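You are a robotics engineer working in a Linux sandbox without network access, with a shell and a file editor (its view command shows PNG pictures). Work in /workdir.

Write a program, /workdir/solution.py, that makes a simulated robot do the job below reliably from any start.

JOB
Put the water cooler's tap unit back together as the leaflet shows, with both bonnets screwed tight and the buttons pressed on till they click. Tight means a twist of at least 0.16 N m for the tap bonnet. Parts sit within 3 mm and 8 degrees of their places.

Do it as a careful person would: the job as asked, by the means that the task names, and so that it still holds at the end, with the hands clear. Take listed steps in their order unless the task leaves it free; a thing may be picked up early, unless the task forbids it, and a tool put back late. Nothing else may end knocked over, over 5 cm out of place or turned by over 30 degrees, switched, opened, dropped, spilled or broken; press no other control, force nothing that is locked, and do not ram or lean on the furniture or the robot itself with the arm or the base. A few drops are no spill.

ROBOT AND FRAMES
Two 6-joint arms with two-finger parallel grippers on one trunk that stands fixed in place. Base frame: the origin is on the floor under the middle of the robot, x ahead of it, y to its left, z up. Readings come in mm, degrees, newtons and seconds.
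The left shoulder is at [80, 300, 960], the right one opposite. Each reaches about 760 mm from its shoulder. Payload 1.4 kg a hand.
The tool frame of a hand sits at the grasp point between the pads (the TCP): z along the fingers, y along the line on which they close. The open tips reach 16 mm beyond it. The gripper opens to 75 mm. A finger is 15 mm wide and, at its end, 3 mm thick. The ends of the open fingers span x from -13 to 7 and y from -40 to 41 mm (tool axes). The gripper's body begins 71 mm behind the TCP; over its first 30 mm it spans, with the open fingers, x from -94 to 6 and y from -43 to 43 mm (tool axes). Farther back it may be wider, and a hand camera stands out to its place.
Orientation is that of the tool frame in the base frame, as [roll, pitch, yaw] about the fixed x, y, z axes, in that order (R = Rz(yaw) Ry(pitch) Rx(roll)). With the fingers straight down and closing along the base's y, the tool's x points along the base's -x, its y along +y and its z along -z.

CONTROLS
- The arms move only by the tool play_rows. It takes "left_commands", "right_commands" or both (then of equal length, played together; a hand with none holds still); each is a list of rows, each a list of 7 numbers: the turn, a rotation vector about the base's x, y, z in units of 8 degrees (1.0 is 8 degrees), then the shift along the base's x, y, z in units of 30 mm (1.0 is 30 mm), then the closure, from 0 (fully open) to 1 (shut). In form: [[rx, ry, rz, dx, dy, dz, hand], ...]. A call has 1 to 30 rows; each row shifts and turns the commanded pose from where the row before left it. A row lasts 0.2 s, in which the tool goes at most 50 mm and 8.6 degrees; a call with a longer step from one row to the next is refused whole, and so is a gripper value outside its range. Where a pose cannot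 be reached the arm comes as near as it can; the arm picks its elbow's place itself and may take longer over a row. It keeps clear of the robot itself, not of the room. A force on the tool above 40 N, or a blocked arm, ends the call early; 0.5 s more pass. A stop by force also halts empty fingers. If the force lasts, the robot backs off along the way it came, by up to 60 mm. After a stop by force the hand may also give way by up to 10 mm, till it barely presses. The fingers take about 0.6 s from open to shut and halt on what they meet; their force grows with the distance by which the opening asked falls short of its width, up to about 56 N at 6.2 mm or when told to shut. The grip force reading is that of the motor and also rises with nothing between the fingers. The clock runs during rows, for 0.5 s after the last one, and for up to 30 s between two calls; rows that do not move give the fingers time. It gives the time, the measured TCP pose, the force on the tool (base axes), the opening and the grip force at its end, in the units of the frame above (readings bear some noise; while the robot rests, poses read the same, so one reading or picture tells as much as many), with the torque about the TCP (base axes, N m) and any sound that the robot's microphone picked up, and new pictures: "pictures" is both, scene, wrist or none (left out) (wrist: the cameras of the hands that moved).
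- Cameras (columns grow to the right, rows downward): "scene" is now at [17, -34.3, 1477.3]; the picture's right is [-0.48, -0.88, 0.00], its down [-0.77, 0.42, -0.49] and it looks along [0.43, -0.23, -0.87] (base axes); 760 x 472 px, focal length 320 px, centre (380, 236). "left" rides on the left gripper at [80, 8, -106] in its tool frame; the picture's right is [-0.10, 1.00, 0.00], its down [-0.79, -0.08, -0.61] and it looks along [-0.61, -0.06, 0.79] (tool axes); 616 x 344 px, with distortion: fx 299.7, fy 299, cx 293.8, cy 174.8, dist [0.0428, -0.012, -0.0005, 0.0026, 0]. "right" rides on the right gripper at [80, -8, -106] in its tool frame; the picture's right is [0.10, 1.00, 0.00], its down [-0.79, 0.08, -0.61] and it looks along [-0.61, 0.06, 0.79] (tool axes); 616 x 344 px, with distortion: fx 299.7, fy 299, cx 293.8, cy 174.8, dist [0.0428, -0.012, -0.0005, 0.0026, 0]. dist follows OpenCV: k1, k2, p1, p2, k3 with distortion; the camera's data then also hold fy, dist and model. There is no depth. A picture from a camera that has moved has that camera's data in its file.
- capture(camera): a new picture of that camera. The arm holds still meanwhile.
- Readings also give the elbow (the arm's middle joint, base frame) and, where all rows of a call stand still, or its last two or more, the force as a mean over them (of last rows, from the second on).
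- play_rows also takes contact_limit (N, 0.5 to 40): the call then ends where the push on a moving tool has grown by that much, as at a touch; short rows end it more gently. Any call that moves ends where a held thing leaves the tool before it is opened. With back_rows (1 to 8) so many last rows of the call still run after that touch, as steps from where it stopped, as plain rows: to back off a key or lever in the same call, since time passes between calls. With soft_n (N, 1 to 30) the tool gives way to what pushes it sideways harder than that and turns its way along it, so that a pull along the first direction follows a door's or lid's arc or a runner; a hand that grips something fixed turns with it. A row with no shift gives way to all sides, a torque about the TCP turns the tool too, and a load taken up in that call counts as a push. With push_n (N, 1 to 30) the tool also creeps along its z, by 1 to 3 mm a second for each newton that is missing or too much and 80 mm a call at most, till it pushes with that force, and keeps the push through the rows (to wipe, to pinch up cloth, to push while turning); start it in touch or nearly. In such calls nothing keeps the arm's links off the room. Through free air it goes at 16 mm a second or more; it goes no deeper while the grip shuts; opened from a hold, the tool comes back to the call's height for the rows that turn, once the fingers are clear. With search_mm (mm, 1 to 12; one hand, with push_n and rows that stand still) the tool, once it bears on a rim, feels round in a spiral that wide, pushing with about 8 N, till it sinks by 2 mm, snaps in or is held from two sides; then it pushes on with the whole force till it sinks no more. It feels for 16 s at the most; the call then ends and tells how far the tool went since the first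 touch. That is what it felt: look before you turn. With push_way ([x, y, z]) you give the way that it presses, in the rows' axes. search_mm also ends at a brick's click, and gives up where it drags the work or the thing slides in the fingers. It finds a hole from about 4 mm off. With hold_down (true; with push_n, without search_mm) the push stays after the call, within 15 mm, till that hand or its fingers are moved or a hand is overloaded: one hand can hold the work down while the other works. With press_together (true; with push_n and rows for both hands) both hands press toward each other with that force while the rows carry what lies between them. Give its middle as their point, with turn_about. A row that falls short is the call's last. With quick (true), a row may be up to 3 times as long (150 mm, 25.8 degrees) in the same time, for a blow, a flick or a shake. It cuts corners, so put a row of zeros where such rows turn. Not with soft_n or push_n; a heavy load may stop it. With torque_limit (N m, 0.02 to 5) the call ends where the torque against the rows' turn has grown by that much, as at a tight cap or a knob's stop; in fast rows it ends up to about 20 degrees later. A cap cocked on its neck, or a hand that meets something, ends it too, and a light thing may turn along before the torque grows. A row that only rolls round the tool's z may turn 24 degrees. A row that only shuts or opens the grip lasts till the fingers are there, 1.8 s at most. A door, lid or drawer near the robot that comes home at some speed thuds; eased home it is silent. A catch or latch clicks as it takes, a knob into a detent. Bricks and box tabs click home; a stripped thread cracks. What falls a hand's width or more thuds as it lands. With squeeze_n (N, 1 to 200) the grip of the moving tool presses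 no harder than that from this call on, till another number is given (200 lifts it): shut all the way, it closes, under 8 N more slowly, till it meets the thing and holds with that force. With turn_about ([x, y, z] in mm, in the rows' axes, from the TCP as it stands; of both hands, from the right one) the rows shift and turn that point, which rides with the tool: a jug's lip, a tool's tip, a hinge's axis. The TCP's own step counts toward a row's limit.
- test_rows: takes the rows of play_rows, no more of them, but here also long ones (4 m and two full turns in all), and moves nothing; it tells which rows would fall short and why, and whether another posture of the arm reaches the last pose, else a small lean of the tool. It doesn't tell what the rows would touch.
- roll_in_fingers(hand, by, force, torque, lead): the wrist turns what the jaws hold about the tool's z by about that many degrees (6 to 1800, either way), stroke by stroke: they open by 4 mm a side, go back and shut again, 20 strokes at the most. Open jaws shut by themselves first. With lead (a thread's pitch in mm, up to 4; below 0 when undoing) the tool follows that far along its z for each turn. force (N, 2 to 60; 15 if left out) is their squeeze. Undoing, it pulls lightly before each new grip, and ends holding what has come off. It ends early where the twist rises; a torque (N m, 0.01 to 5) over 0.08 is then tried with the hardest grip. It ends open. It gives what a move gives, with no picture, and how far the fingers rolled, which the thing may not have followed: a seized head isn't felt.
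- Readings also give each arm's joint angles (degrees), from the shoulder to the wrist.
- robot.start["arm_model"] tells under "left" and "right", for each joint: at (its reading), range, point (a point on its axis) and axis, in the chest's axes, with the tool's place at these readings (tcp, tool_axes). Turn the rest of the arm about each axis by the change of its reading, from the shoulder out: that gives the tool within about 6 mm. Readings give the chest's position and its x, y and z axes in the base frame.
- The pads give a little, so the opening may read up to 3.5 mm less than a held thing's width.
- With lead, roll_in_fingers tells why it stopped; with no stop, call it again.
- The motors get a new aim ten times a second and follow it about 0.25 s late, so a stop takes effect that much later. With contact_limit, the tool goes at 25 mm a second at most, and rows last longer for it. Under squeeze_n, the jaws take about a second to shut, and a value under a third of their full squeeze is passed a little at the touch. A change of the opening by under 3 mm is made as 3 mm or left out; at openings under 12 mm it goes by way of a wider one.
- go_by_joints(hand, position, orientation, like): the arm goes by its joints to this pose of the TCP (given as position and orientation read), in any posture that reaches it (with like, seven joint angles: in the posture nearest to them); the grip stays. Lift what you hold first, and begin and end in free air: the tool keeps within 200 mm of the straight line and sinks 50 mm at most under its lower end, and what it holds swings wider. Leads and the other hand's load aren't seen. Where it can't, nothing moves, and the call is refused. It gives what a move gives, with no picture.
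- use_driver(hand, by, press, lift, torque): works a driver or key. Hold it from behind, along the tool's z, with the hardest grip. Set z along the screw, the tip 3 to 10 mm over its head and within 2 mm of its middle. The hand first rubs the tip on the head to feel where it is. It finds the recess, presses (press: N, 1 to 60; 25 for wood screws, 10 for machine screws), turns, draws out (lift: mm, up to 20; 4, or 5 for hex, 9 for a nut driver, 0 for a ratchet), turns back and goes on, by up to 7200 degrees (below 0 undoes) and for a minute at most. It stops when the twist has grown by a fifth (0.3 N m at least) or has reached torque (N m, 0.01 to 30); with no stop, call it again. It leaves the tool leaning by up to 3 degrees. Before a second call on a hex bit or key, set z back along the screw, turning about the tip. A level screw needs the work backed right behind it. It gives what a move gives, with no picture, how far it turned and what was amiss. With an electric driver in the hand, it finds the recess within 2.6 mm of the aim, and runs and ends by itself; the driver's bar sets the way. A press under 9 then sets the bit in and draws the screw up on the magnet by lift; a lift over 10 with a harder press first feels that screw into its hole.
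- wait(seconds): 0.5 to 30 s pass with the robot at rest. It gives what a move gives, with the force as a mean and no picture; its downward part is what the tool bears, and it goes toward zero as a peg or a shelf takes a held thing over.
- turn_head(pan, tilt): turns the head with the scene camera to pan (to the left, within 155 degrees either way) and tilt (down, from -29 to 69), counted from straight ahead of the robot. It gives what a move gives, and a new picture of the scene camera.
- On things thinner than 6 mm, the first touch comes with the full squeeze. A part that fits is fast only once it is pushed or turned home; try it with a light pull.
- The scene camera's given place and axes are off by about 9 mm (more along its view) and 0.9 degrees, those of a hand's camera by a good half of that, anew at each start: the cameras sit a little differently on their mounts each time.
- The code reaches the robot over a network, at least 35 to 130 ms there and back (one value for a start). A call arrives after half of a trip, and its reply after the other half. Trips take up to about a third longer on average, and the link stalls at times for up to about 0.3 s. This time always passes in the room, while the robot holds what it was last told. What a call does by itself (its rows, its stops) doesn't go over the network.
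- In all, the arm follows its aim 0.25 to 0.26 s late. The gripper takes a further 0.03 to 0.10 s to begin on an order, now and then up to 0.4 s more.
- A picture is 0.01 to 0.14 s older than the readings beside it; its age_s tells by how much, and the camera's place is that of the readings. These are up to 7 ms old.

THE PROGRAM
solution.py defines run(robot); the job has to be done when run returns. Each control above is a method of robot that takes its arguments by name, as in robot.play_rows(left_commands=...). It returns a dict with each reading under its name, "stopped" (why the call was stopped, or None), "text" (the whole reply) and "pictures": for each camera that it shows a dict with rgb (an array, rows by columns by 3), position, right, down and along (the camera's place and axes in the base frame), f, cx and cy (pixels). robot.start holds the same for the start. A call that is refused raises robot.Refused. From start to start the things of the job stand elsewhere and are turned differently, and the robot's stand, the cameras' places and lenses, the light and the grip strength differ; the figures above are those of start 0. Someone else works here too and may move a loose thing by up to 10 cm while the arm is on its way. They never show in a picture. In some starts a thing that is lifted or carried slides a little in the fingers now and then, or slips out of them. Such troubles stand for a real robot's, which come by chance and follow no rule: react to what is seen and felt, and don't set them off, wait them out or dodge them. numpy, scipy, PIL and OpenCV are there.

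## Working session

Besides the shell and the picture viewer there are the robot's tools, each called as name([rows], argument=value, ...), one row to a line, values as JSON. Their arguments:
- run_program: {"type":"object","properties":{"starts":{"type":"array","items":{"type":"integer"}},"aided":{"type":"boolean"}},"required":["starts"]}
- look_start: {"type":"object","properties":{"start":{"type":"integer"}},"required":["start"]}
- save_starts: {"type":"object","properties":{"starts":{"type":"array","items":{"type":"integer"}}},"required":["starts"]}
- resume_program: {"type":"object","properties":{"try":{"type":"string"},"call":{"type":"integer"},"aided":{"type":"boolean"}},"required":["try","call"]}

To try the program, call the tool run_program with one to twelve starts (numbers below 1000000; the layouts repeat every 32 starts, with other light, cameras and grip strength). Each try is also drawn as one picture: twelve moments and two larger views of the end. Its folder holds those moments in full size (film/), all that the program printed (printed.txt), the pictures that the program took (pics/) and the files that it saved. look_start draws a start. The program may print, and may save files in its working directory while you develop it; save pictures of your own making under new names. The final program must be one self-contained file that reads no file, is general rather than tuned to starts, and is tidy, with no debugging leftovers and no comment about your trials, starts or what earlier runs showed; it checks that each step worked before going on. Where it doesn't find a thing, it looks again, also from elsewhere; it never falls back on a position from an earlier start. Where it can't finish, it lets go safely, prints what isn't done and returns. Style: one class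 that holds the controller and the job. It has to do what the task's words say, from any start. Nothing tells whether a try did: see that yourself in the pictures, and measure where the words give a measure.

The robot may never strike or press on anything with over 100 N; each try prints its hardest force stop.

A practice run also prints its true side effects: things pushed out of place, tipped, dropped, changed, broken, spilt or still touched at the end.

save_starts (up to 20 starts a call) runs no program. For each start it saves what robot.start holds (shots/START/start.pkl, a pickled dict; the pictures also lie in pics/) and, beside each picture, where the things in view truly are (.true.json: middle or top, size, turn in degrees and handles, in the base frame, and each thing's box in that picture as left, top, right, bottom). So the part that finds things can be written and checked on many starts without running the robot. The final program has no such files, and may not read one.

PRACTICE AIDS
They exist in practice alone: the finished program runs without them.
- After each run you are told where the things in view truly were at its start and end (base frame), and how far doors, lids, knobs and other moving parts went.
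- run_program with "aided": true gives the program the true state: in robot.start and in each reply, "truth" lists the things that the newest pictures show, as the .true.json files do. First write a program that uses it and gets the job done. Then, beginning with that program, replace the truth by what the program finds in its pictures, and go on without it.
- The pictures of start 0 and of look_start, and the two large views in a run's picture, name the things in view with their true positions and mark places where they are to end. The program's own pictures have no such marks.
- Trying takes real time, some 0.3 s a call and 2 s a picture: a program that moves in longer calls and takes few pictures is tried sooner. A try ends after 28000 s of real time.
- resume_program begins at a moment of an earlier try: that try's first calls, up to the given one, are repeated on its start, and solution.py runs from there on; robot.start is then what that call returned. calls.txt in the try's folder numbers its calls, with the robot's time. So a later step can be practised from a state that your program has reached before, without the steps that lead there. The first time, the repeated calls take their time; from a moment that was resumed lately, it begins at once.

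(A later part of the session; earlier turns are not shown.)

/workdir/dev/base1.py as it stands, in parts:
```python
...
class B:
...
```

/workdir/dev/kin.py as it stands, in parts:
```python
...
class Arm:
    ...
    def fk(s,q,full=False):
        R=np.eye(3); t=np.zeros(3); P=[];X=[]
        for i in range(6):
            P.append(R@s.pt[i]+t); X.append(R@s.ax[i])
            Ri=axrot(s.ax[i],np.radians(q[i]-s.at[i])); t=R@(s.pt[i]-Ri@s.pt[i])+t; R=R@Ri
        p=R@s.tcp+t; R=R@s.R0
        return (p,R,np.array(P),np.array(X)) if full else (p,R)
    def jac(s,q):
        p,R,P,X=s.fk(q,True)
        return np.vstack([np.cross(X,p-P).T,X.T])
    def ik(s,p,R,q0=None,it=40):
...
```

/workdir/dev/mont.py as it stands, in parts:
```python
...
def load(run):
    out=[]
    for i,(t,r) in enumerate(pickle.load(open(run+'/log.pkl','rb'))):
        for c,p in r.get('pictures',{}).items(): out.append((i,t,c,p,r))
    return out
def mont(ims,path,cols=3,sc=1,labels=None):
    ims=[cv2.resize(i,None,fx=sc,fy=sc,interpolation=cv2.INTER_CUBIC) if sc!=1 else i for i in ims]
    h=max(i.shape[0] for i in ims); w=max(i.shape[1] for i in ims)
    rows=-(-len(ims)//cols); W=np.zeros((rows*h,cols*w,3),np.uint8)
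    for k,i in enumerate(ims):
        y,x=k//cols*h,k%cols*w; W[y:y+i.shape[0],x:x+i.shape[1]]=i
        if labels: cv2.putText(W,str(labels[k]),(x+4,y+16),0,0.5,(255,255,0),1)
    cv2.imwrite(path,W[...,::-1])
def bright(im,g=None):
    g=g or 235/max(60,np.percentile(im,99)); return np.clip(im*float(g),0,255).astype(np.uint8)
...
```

```bash
cd /workdir; cat dev/mont.py dev/sfm.py; cat solution.py | tail -60; head -40 all_starts.txt
```

```text
import sys,pickle,cv2,numpy as np
def load(run):
    out=[]
    for i,(t,r) in enumerate(pickle.load(open(run+'/log.pkl','rb'))):
        for c,p in r.get('pictures',{}).items(): out.append((i,t,c,p,r))
    return out
def mont(ims,path,cols=3,sc=1,labels=None):
    ims=[cv2.resize(i,None,fx=sc,fy=sc,interpolation=cv2.INTER_CUBIC) if sc!=1 else i for i in ims]
    h=max(i.shape[0] for i in ims); w=max(i.shape[1] for i in ims)
    rows=-(-len(ims)//cols); W=np.zeros((rows*h,cols*w,3),np.uint8)
    for k,i in enumerate(ims):
        y,x=k//cols*h,k%cols*w; W[y:y+i.shape[0],x:x+i.shape[1]]=i
        if labels: cv2.putText(W,str(labels[k]),(x+4,y+16),0,0.5,(255,255,0),1)
    cv2.imwrite(path,W[...,::-1])
def bright(im,g=None):
    g=g or 235/max(60,np.percentile(im,99)); return np.clip(im*float(g),0,255).astype(np.uint8)
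if __name__=='__main__':
    L=load(sys.argv[1]); sel=[int(a) for a in sys.argv[2].split(',')] if ',' in sys.argv[2] else range(*[int(a) for a in sys.argv[2].split(':')])
    sel=[k for k in sel if k<len(L)]
    cols=int(sys.argv[3]) if len(sys.argv)>3 else 3; sc=float(sys.argv[4]) if len(sys.argv)>4 else 1
    print(len(L))
    mont([bright(L[k][3]['rgb'] if L[k][2]=='scene' else L[k][3]['rgb'][::-1,::-1]) for k in sel],'/tmp/a.png',cols,sc,[f'{k} {L[k][1]} {L[k][2]}' for k in sel])
import sys; sys.path.insert(0,'/workdir/dev')
from mont import *
from kin import *
from scipy.optimize import least_squares
from scipy.sparse import lil_matrix
def camRt(p):
    R=np.array([p['right'],p['down'],p['along']],float).T; u,_,v=np.linalg.svd(R); return u@v,np.array(p['position'],float)
def KD(p): return np.array([[p['f'],0,p['cx']],[0,p.get('fy',p['f']),p['cy']],[0,0,1.]]),np.array(p.get('dist',np.zeros(5)),float)
def und(p,uv):
    K,D=KD(p); return cv2.undistortPoints(np.array(uv,float).reshape(-1,1,2),K,D).reshape(-1,2)
def proj(p,X,Rt=None):
    R,t=Rt or camRt(p); K,D=KD(p); Xc=(np.array(X,float).reshape(-1,3)-t)@R
    return cv2.projectPoints(Xc,np.zeros(3),np.zeros(3),K,D)[0].reshape(-1,2)
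def gripmask(ims):
    m=np.max([cv2.GaussianBlur(i.astype(np.float32).mean(2),(0,0),1.5) for i in ims],0)
    return m
def feats(p,mask):
    g=cv2.cvtColor(bright(p['rgb']),cv2.COLOR_RGB2GRAY)
    g=cv2.resize(cv2.GaussianBlur(g,(0,0),0.6),None,fx=2,fy=2,interpolation=cv2.INTER_CUBIC)
    m=cv2.resize(mask,None,fx=2,fy=2,interpolation=cv2.INTER_NEAREST)
    k,d=cv2.SIFT_create(1500,contrastThreshold=0.03,enable_precise_upscale=True).detectAndCompute(g,m)
    uv=(np.array([a.pt for a in k])+.5)/2-.5
    d=np.sqrt(d/d.sum(1,keepdims=True))
    return uv,d
        if not s.quiet: print('go',h,k.get('tag',''),np.array(p),'err',p1-p,Rot.from_matrix(R1@R.T).as_rotvec(degrees=True),res[h+'_force'],res['time_s'])
        return res
    def goj(s,h,p,R,**k):
        a=s.arm[h]; q0,_=a.ik(*s.cmd[h],s.q(h)); q1,e=a.ik(np.array(p,float),R)
        if e>.5 or a.margin(q1).min()<3: print('unreachable',h,k.get('tag'),p,q1,e); return None
        n=int(max(1,np.ceil(np.abs(q1-q0).max()/5)))
        while True:
            P=[s.cmd[h]]+[a.fk(q0+(q1-q0)*(i+1)/n) for i in range(n-1)]+[(np.array(p,float),R)]
            rows=[list(Rot.from_matrix(b[1]@c[1].T).as_rotvec(degrees=True)/8)+list((b[0]-c[0])/30)+[s.grip[h]] for c,b in zip(P,P[1:])]
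            A=np.array(rows)
            if np.linalg.norm(A[:,:3],axis=1).max()<1 and np.linalg.norm(A[:,3:6],axis=1).max()<1.3: break
            n+=1
        rows+=[[0]*6+[s.grip[h]]]*2
        while len(rows)>30: s.rows(h,rows[:28]); rows=rows[28:]
        res=s.rows(h,rows,**k)
        p1,R1=s.pose(h)
        if not s.quiet: print('goj',h,k.get('tag',''),np.array(p),'err',p1-p,Rot.from_matrix(R1@R.T).as_rotvec(degrees=True),res[h+'_force'],res['time_s'])
        return res
    def az(s,h,p): 
        d=np.array(p)-s.arm[h].pt[0]; return np.degrees(np.arctan2(d[1],d[0]))
    def lookpose(s,h,pt,d,R,v=-0.2,u=0):
        ray=R@(CAMR[h].T@np.array([u,v,1.])); ray/=np.linalg.norm(ray)
        return np.array(pt)-ray*d-R@CAM[h]
    def look(s,h,pt,d,R,v=-0.2,u=0,tag='',zmin=0):
        p=s.lookpose(h,pt,d,R,v,u)
        if p[2]<zmin: print('too low',tag,p); return
        return s.goj(h,p,R,pictures='wrist',tag=tag)
    def save(s,name='log.pkl'): pickle.dump(s.log,open(name,'wb'))
def run(robot):
    b=B(robot); b.quiet=True
    h='left'; a=b.arm[h]
    b.goj('right',[250,-420,1000],toolR(0,10))
    b.goj(h,[480,100,960],toolR(-25,35))
    def show(tag):
        qm,_=a.ik(*b.pose(h),b.q(h),it=60); qc,_=a.ik(*b.cmd[h],b.q(h))
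        print(tag,'t',b.last['time_s'],'pos',b.pose(h)[0],'err',b.pose(h)[0]-b.cmd[h][0],'jerr',qm-qc,'F',b.last[h+'_force'])
    show('arr')
    for i in range(3):
        b.keep(robot.wait(seconds=2)); show('wait')
    for ax in range(3):
        for sg in (1,-1):
            for i in range(7):
                d=np.zeros(3); d[ax]=sg*1.0; b.rel(h,d); show(f'ax{ax} {sg}')
    for ax in range(3):
        for sg in (1,-1):
            d=np.zeros(3); d[ax]=sg*20.0; b.rel(h,d,n=4); show(f'big ax{ax} {sg}')
    for c in (0,.2,.4,.5,.6,.7,.8,.9,1):
        b.grip[h]=c; b.rel(h,[0,0,0],n=3,pictures='wrist',tag='open'); print(c,b.last[h+'_opening'],b.last[h+'_finger_force'],b.last['time_s'])
    b.grip[h]=.5
    b.goj(h,[300,350,1000],toolR(0,20))
    b.grip['right']=.6
    for R_ in (toolR(0,20,0),toolR(60,20,0),toolR(60,20,100),toolR(60,20,-100),toolR(0,60,0)):
        b.goj('right',[380,-130,900],R_)
        b.grip[h]=0
        p,R=b.pose('right'); c=p+R@[-20,0,-100]
        for a_,t,d in((-90,50,330),(-70,35,340)):
            b.look('left',c,d,toolR(a_,t),v=-0.12,tag='gripper')
        b.keep(robot.capture(camera='scene'),'scene')
        b.goj(h,[330,300,1000],toolR(-50,40))
    b.save()
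== 0 [306.1, 301.4, 1025.5] [220.5, -499.2, 1025.6] [-28.6, 60.9]
   blue tap button [605.0, 199.0, 748.0] [26.0, 26.0, 17.0] -157.0 0 [740.0, 757.0] {}
   drip float [507.0, -236.0, 752.0] [22.0, 22.0, 24.0] 45.0 0 [740.0, 764.0] {}
   drip grille [435.0, -225.0, 755.0] [170.0, 58.0, 9.0] -90.0 0 [750.0, 759.0] {}
   drip pan [452.0, 33.0, 752.0] [170.0, 58.0, 24.0] 54.0 0 [740.0, 764.0] {}
   grey tap button [530.0, -377.0, 748.0] [26.0, 26.0, 17.0] 10.0 0 [740.0, 757.0] {}
   tap bonnet [651.0, -333.0, 757.0] [35.0, 35.0, 46.0] -178.0 90 [740.0, 775.0] {}
   tap bonnet [652.0, 32.0, 757.0] [35.0, 35.0, 46.0] -96.0 90 [740.0, 775.0] {}
   tap plunger [372.0, -343.0, 766.0] [17.0, 17.0, 53.0] 73.0 0 [740.0, 793.0] {}
   tap plunger [505.0, 157.0, 766.0] [17.0, 17.0, 53.0] -169.0 0 [740.0, 793.0] {}
   tap seal [406.0, -385.0, 751.0] [18.0, 18.0, 22.0] 129.0 0 [740.0, 762.0] {}
   tap seal [565.0, 106.0, 751.0] [18.0, 18.0, 22.0] -132.0 0 [740.0, 762.0] {}
   tap spring [456.0, 158.0, 748.0] [13.0, 13.0, 17.0] -100.0 0 [740.0, 757.0] {}
   tap spring [500.0, -284.0, 748.0] [13.0, 13.0, 17.0] -3.0 0 [740.0, 757.0] {}
== 1 [306.9, 247.4, 1025.8] [265.0, -69.2, 1024.3] [2.9, 58.0]
   blue tap button [360.0, 113.0, 748.0] [26.0, 26.0, 17.0] 7.0 0 [740.0, 757.0] {}
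   cooler tap unit [510.0, 80.0, 829.0] [200.0, 130.0, 178.0] -90.0 0 [740.0, 918.0] {}
   drip float [441.0, -231.0, 752.0] [22.0, 22.0, 24.0] 90.0 0 [740.0, 764.0] {}
   drip grille [335.0, -25.0, 755.0] [170.0, 58.0, 9.0] -90.0 0 [750.0, 759.0] {}
   drip pan [356.0, 292.0, 752.0] [170.0, 58.0, 24.0] -78.0 0 [740.0, 764.0] {}
   grey tap button [392.0, -300.0, 748.0] [26.0, 26.0, 17.0] -173.0 0 [740.0, 757.0] {}
   tap bonnet [415.0, -88.0, 757.0] [35.0, 35.0, 46.0] -22.0 90 [740.0, 775.0] {}
   tap bonnet [447.0, 223.0, 757.0] [35.0, 35.0, 46.0] -24.0 90 [740.0, 775.0] {}
   tap plunger [518.0, 363.0, 766.0] [17.0, 17.0, 53.0] 170.0 0 [740.0, 793.0] {}
   tap plunger [671.0, -160.0, 766.0] [17.0, 17.0, 53.0] 167.0 0 [740.0, 793.0] {}
   tap seal [324.0, -239.0, 751.0] [18.0, 18.0, 22.0] -135.0 0 [740.0, 762.0] {}
   tap seal [380.0, 424.0, 751.0] [18.0, 18.0, 22.0] 175.0 0 [740.0, 762.0] {}
   tap spring [532.0, 279.0, 748.0] [13.0, 13.0, 17.0] 2.0 0 [740.0, 757.0] {}
   tap spring [535.0, -182.0, 748.0] [13.0, 13.0, 17.0] -5.0 0 [740.0, 757.0] {}
   tap unit leaflet [694.0, 80.0, 973.0] [420.0, 193.0, 265.0] -90.0 0 [840.0, 1105.0] {}
== 2 [270.6, 450.4, 1023.6] [254.5, -474.1, 1024.7] [-13.9, 51.5]
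   blue tap button [629.0, 303.0, 748.0] [26.0, 26.0, 17.0] -158.0 0 [740.0, 757.0] {}
   drip float [555.0, -214.0, 752.0] [22.0, 22.0, 24.0] -118.0 0 [740.0, 764.0] {}
   drip grille [434.0, -125.0, 755.0] [170.0, 58.0, 9.0] -86.0 0 [750.0, 759.0] {}
   drip pan [467.0, 82.0, 752.0] [170.0, 58.0, 24.0] -92.0 0 [740.0, 764.0] {}
   grey tap button [472.0, -294.0, 748.0] [26.0, 26.0, 17.0] 118.0 0 [740.0, 757.0] {}
   tap bonnet [607.0, -285.0, 757.0] [35.0, 35.0, 46.0] -44.0 90 [740.0, 775.0] {}
   tap bonnet [667.0, 125.0, 757.0] [35.0, 35.0, 46.0] 71.0 90 [740.0, 775.0] {}
   tap plunger [455.0, 214.0, 766.0] [17.0, 17.0, 53.0] 39.0 0 [740.0, 793.0] {}
   tap plunger [611.0, -180.0, 766.0] [17.0, 17.0, 53.0] 13.0 0 [740.0, 793.0] {}
```

View /workdir/start0/pics/000_scene.png

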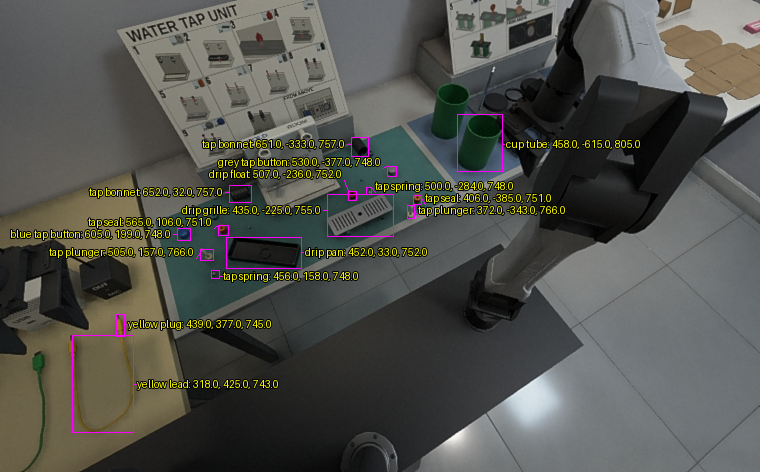

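```bash
cd /workdir; python3 dev/mont.py runs/005_start13 0:12 3 1; cp /tmp/a.png /tmp/b.png; python3 dev/mont.py runs/006_start13 0:12 3 1; cat tools_list.py | head -20; ls runs/005_start13 runs/005_start13/film | head -40
```

```text
31
59
import json,glob,pickle
for s in range(32):
    things={}
    for c in ['scene','left','right']:
        try: t=json.load(open(f'shots/{s}/pics/000_{c}.true.json'))
        except Exception as e: continue
        for th in t['things']:
            things[(th['name'],tuple(th['centre']))]=th
    try: d=pickle.load(open(f'shots/{s}/start.pkl','rb'))
    except: continue
    print('==',s,d['left_position'],d['right_position'],d['head pan, tilt'])
    for k,th in sorted(things.items()):
        if any(w in k[0] for w in ['tap','drip']):
            print('  ',k[0],th['centre'],th.get('size'),th.get('yaw'),th.get('tilt'),th.get('foot_top_z'),{a:b for a,b in th.items() if a not in('name','centre','size','yaw','tilt','foot_top_z','box')})
runs/005_start13:
calls.txt
film
film.png
log.pkl
pics
printed.txt
solution.py

runs/005_start13/film:
00_0s.png
01_7s.png
02_21s.png
03_30s.png
04_43s.png
05_53s.png
06_70s.png
07_82s.png
08_95s.png
09_101s.png
10_117s.png
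11_125s.png
```

View /tmp/b.png

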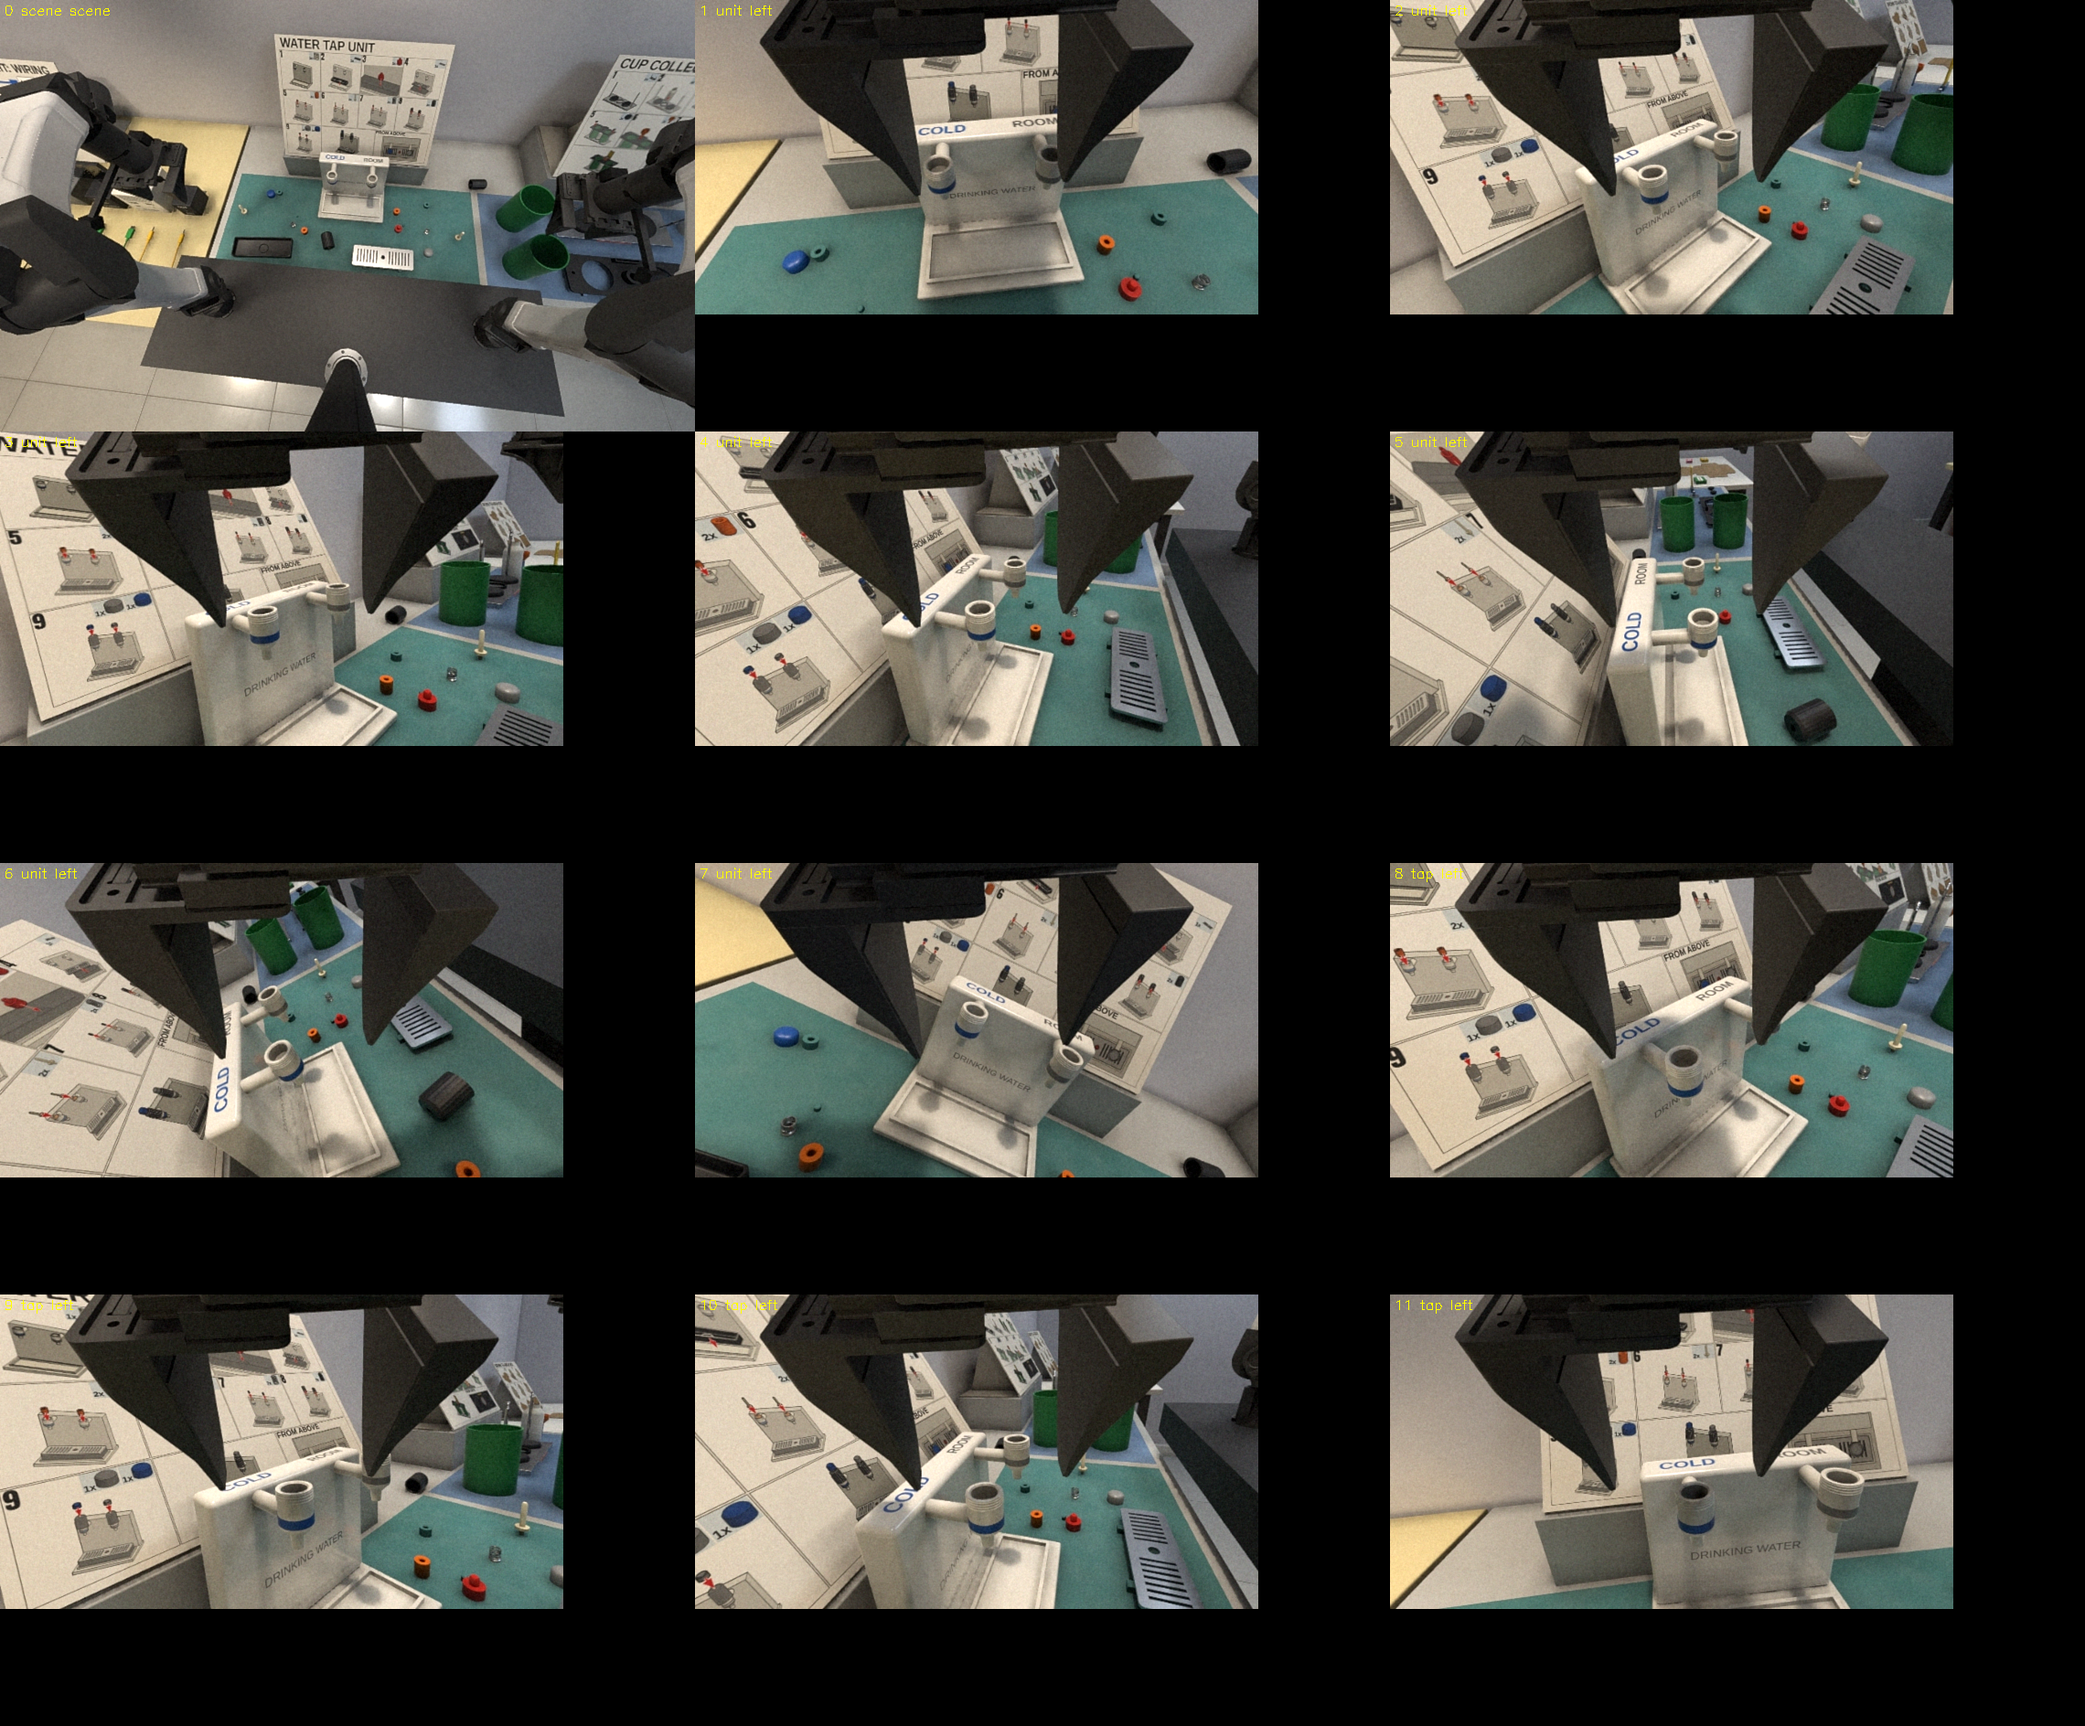

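View /tmp/a.png

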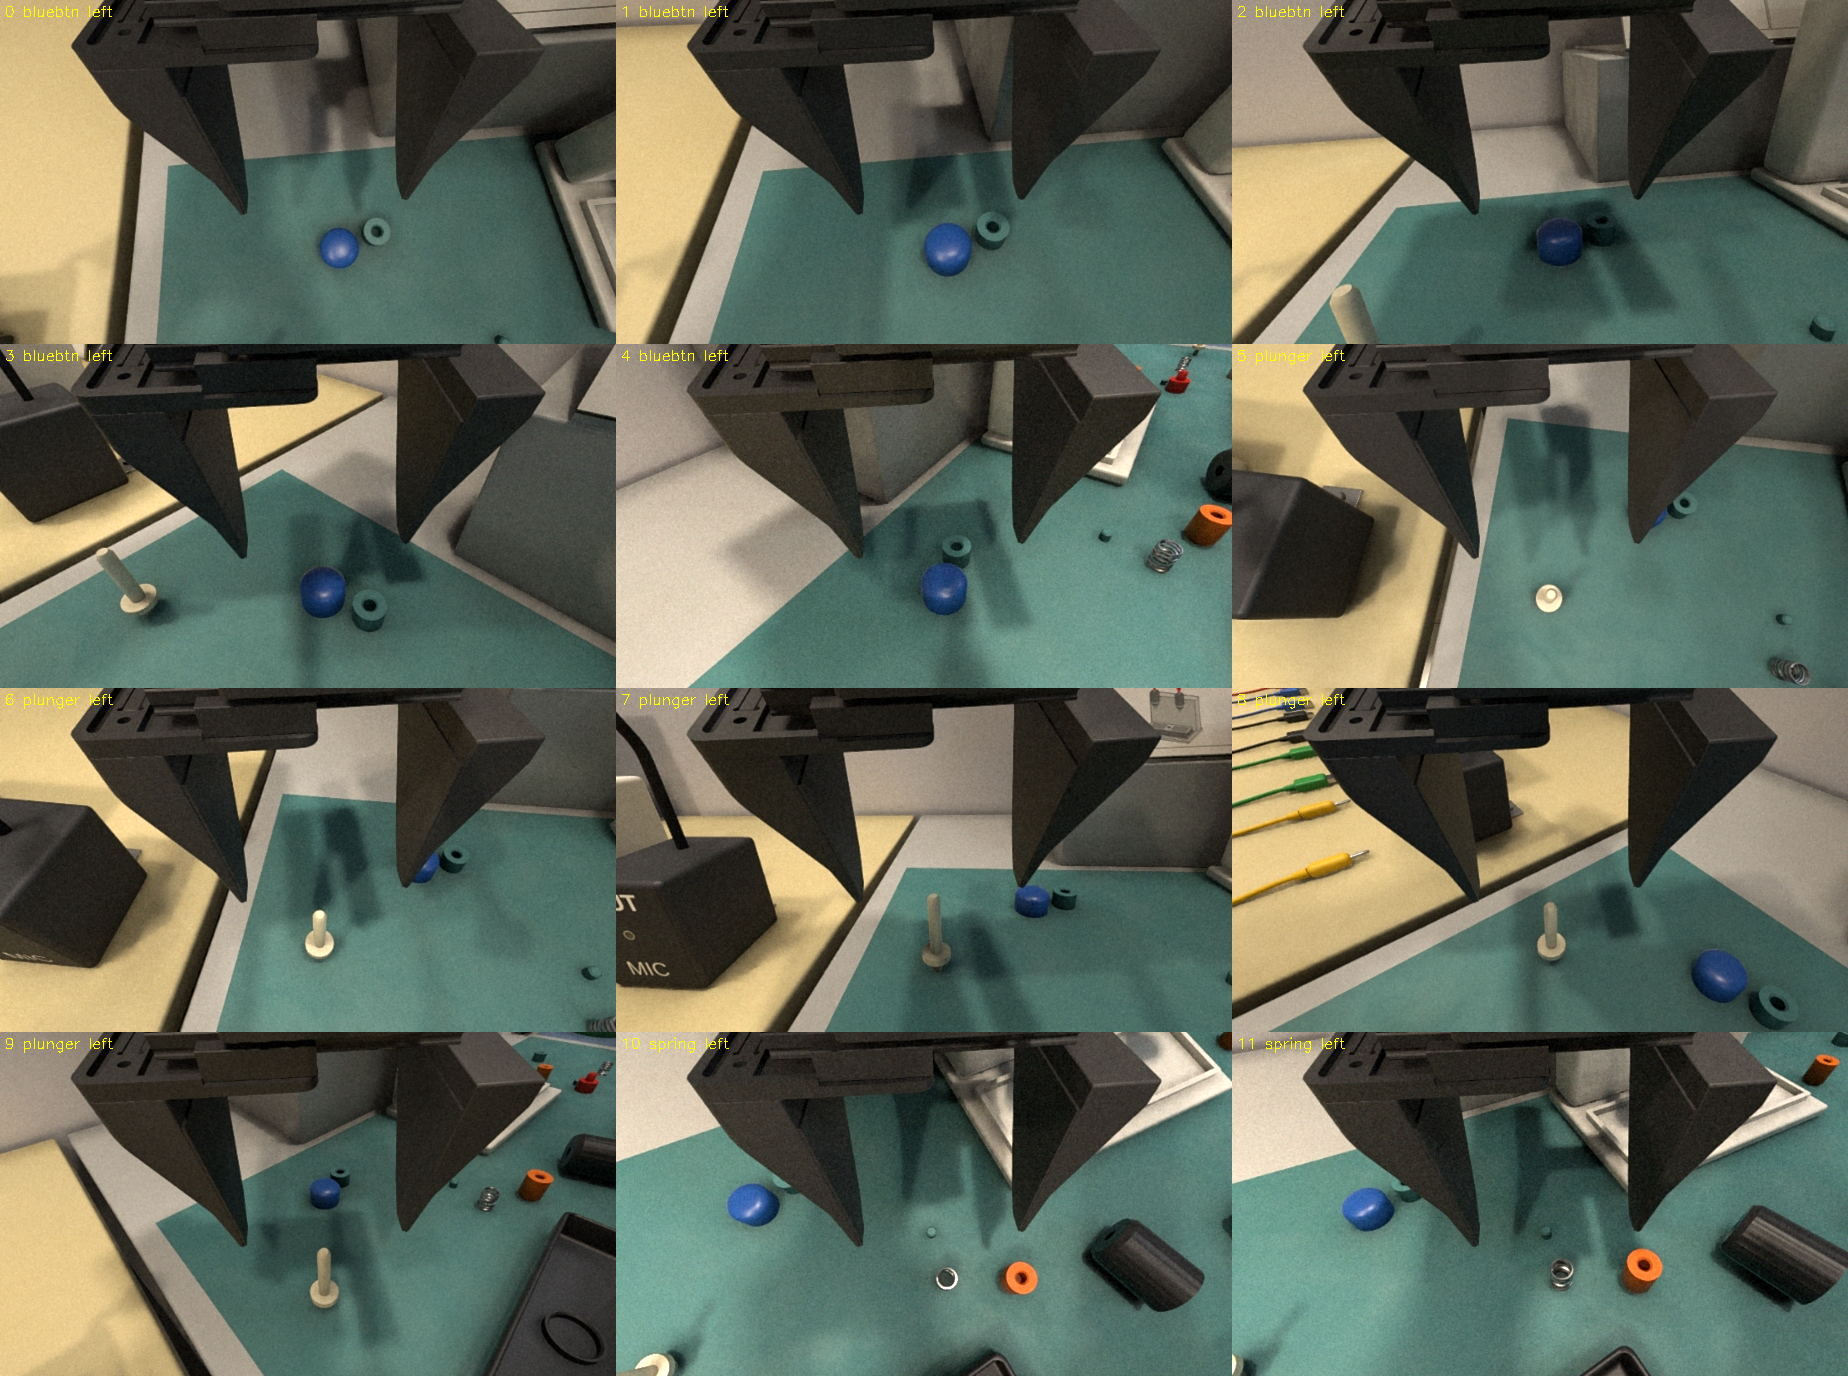

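```bash
cd /workdir; cat > /tmp/t.py <<'E'
import sys; sys.path.insert(0,'dev')
from kin import *
import pickle
np.set_printoptions(precision=3)
st=pickle.load(open('shots/0/start.pkl','rb'))
for h in('left','right'):
    a=Arm(st,h); print(h,a.at,a.rng.T)
    p,R,P,X=a.fk(np.zeros(6),True); print(P,X,p,R,sep='\n')
print(st['arm_model']['left'])
for run,s in(('007_start3',3),('005_start13',13),('006_start13',13)):
  L=pickle.load(open(f'runs/{run}/log.pkl','rb')); st=pickle.load(open(f'shots/{s}/start.pkl','rb'))
  for h in('left','right'):
    a=Arm(st,h); A=[];B=[]
    for t,r in L:
        q=np.array(r[h+'_joint angles'])[J]
        p=np.array(r[h+'_position']);R=Rot.from_euler('xyz',r[h+'_orientation'],degrees=True).as_matrix()
        qm,_=a.ik(p,R,q); qc,e=a.ik(*r['cmd'][h],q)
        if np.abs(qc-qm).max()>3: continue
        Jm=a.jac(qm); tau=Jm[:3].T@np.array(r[h+'_force'])/1000+Jm[3:].T@np.array(r[h+'_torque'])
        A.append(np.radians(qc-qm));B.append(tau)
    A=np.array(A);B=np.array(B)
    print(run,h,len(A))
    for j in range(6):
        c=np.polyfit(A[:,j],B[:,j],1); print('  ',j,c,np.std(B[:,j]-np.polyval(c,A[:,j])).round(3),np.degrees(np.percentile(A[:,j],[5,25,50,75,95])))
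E
python3 /tmp/t.py; awk '/^==/{s=$2} /cooler tap unit/{printf "%s:%s%s ", s,$4,$5}' all_starts.txt
```

```text
left [ 0.04  4.59 89.45 85.84 90.39 -0.26] [[-148.  -88.    2.  -88.    2. -118.]
 [ 173.  118.  175.   88.  178.  118.]]
[[  59.78   300.124  919.1  ]
 [  79.78   300.146  960.   ]
 [  79.75   300.061 1224.044]
 [  19.841  300.111 1469.032]
 [ -19.704  300.123 1543.015]
 [  19.784  264.821 1542.948]]
[[ 0.  0. -1.]
 [-0.  1.  0.]
 [-0.  1. -0.]
 [-0.  1. -0.]
 [-1. -0. -0.]
 [-0.  1.  0.]]
[  63.813  133.826 1542.926]
[[ 1.  0.  0.]
 [ 0. -0. -1.]
 [-0.  1. -0.]]
right [-44.     3.04  91.06  85.22  90.52 -43.7 ] [[-148.  -88.    2.  -88.    2. -118.]
 [ 173.  118.  175.   88.  178.  118.]]
[[  60.02  -299.876  919.1  ]
 [  80.034 -299.864  960.   ]
 [  80.039 -299.826 1223.972]
 [  20.074 -299.901 1468.897]
 [ -19.504 -299.923 1542.872]
 [  20.014 -264.667 1542.931]]
[[ 0.     0.     1.   ]
 [-0.     1.     0.   ]
 [-0.     1.     0.   ]
 [-0.     1.    -0.   ]
 [ 1.     0.001  0.   ]
 [-0.001  1.     0.   ]]
[  63.935 -133.63  1542.93 ]
[[ 1.     0.    -0.001]
 [ 0.001  0.     1.   ]
 [ 0.    -1.     0.   ]]
{'at': [0.04, 4.59, 0.0, 89.45, 85.84, 90.39, -0.26], 'range': [[-148.0, 173.0], [-88.0, 118.0], [0.0, 0.0], [2.0, 175.0], [-88.0, 88.0], [2.0, 178.0], [-118.0, 118.0]], 'point': [[60.0, 300.0, -40.9], [80.0, 300.0, 0.0], [80.0, 300.0, 0.0], [101.1, 299.9, 263.2], [349.7, 299.8, 305.7], [389.4, 299.8, 231.8], [350.0, 300.0, 196.4]], 'axis': [[0.0, 0.0, -1.0], [0.0007, 1.0, 0.0], [0.0, 0.0, 0.0], [0.0007, 1.0, 0.0], [0.0007, 1.0, 0.0], [1.0, -0.0007, 0.0021], [-0.0021, -0.0068, 1.0]], 'slides': [False, False, False, False, False, False, False], 'tcp': [306.3, 301.1, 65.3], 'tool_axes': [[-1.0, 0.0052, -0.0021], [0.0052, 1.0, 0.0068], [0.0021, 0.0068, -1.0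]]}
007_start3 left 87
   0 [-3.12 -0.03] 0.212 [-0.489 -0.085  0.081  0.149  0.319]
   1 [1.216 0.013] 0.279 [-0.875 -0.467 -0.263  0.572  0.822]
   2 [-24.285  -0.074] 0.28 [-1.032 -0.687 -0.249  0.241  0.626]
   3 [19.457 -0.02 ] 0.2 [-0.31  -0.108  0.095  0.264  0.569]
   4 [1.014 0.012] 0.081 [-0.7   -0.093  0.106  0.21   0.489]
   5 [-0.876 -0.009] 0.032 [-0.547 -0.075  0.12   0.211  0.318]
007_start3 right 87
   0 [-1.636  0.003] 0.133 [-0.387 -0.166 -0.128 -0.083  0.199]
   1 [1.498 0.002] 0.12 [-0.726 -0.641 -0.587 -0.325  0.728]
   2 [-7.26  -0.051] 0.177 [-0.52   0.167  0.511  0.578  0.628]
   3 [11.95  -0.014] 0.13 [-0.348 -0.326 -0.262 -0.239  0.1  ]
   4 [-4.232 -0.024] 0.082 [-0.503 -0.496 -0.491 -0.412  0.309]
   5 [ 2.139 -0.001] 0.029 [-0.323 -0.154 -0.13  -0.092  0.053]
005_start13 left 39
   0 [-13.838  -0.057] 0.126 [-0.498 -0.397 -0.351 -0.167  0.066]
   1 [ 2.505 -0.041] 0.164 [-0.575 -0.212  0.785  0.857  0.93 ]
   2 [-17.142  -0.071] 0.24 [-1.047 -0.87  -0.684  0.21   0.602]
   3 [6.178 0.032] 0.192 [-0.487 -0.124  0.532  0.586  0.623]
   4 [10.96   0.054] 0.068 [-0.546 -0.411 -0.342 -0.293  0.139]
   5 [-4.618 -0.005] 0.031 [-0.598 -0.457 -0.398 -0.185  0.167]
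005_start13 right 39
   0 [-22.404  -0.019] 0.129 [-0.356 -0.084 -0.039 -0.007  0.171]
   1 [-3.157 -0.061] 0.195 [-0.571 -0.486 -0.442 -0.153  0.506]
   2 [-30.983   0.009] 0.184 [-0.394  0.034  0.308  0.417  0.597]
   3 [ 6.274 -0.034] 0.201 [-0.577 -0.16  -0.112  0.04   0.332]
   4 [0.253 0.008] 0.087 [-0.501 -0.323 -0.274 -0.198  0.309]
   5 [-3.093 -0.003] 0.03 [-0.799 -0.241 -0.194 -0.17   0.249]
006_start13 left 21
   0 [-21.258   0.002] 0.257 [-0.654 -0.141  0.16   0.402  1.058]
   1 [-7.192 -0.137] 0.43 [-2.715 -1.752 -0.505  0.082  0.884]
   2 [-3.799  0.075] 0.366 [-0.754 -0.211  0.224  2.308  2.811]
   3 [4.286 0.095] 0.217 [-2.316 -2.039 -0.465  0.229  0.589]
   4 [ 1.495 -0.003] 0.091 [-2.233 -0.398  0.102  0.258  2.108]
   5 [-1.183 -0.012] 0.026 [-0.973 -0.197  0.092  0.427  1.03 ]
006_start13 right 38
   0 [-6.04  -0.002] 0.091 [-0.075 -0.018  0.     0.003  0.053]
   1 [ 0.905 -0.027] 0.086 [-0.737 -0.556 -0.475 -0.443  0.302]
   2 [-24.789   0.024] 0.161 [-0.177  0.263  0.295  0.491  0.68 ]
   3 [23.178 -0.004] 0.122 [-0.414 -0.303 -0.107 -0.092  0.03 ]
   4 [-2.118 -0.009] 0.064 [-0.387 -0.365 -0.329 -0.328  0.015]
   5 [-3.477 -0.005] 0.026 [-0.318 -0.273 -0.265 -0.18   0.004]
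1:[510.0,80.0, 5:[410.0,-20.0, 6:[510.0,80.0, 7:[410.0,-20.0, 8:[510.0,-20.0, 9:[510.0,-70.0, 10:[410.0,-20.0, 12:[460.0,-20.0, 13:[410.0,30.0, 14:[560.0,-20.0, 15:[560.0,30.0, 17:[410.0,-20.0, 19:[410.0,-20.0, 20:[460.0,80.0, 22:[410.0,-20.0, 24:[510.0,30.0, 25:[560.0,30.0, 26:[410.0,-20.0, 27:[460.0,30.0, 28:[410.0,30.0, 29:[510.0,80.0, 30:[560.0,30.0, 
```

```bash
cd /workdir; cat > /tmp/t.py <<'E'
import sys; sys.path.insert(0,'dev')
from mont import *
L=load('runs/005_start13')
def crop(k,x,y,w,h): return bright(L[k][3]['rgb'][::-1,::-1])[y:y+h,x:x+w]
ims=[crop(8,260,170,130,110),crop(9,260,180,130,110),crop(10,255,180,130,110),crop(11,430,165,130,110),crop(6,250,165,130,110),crop(5,275,165,130,110)]
mont(ims,'/tmp/a.png',3,4.5)
ims=[crop(1,220,220,230,120),crop(7,180,220,230,120),crop(6,230,180,230,164),crop(2,210,220,230,124)]
mont(ims,'/tmp/b.png',2,3.5)
E
python3 /tmp/t.py
```

```text
(no output)
```

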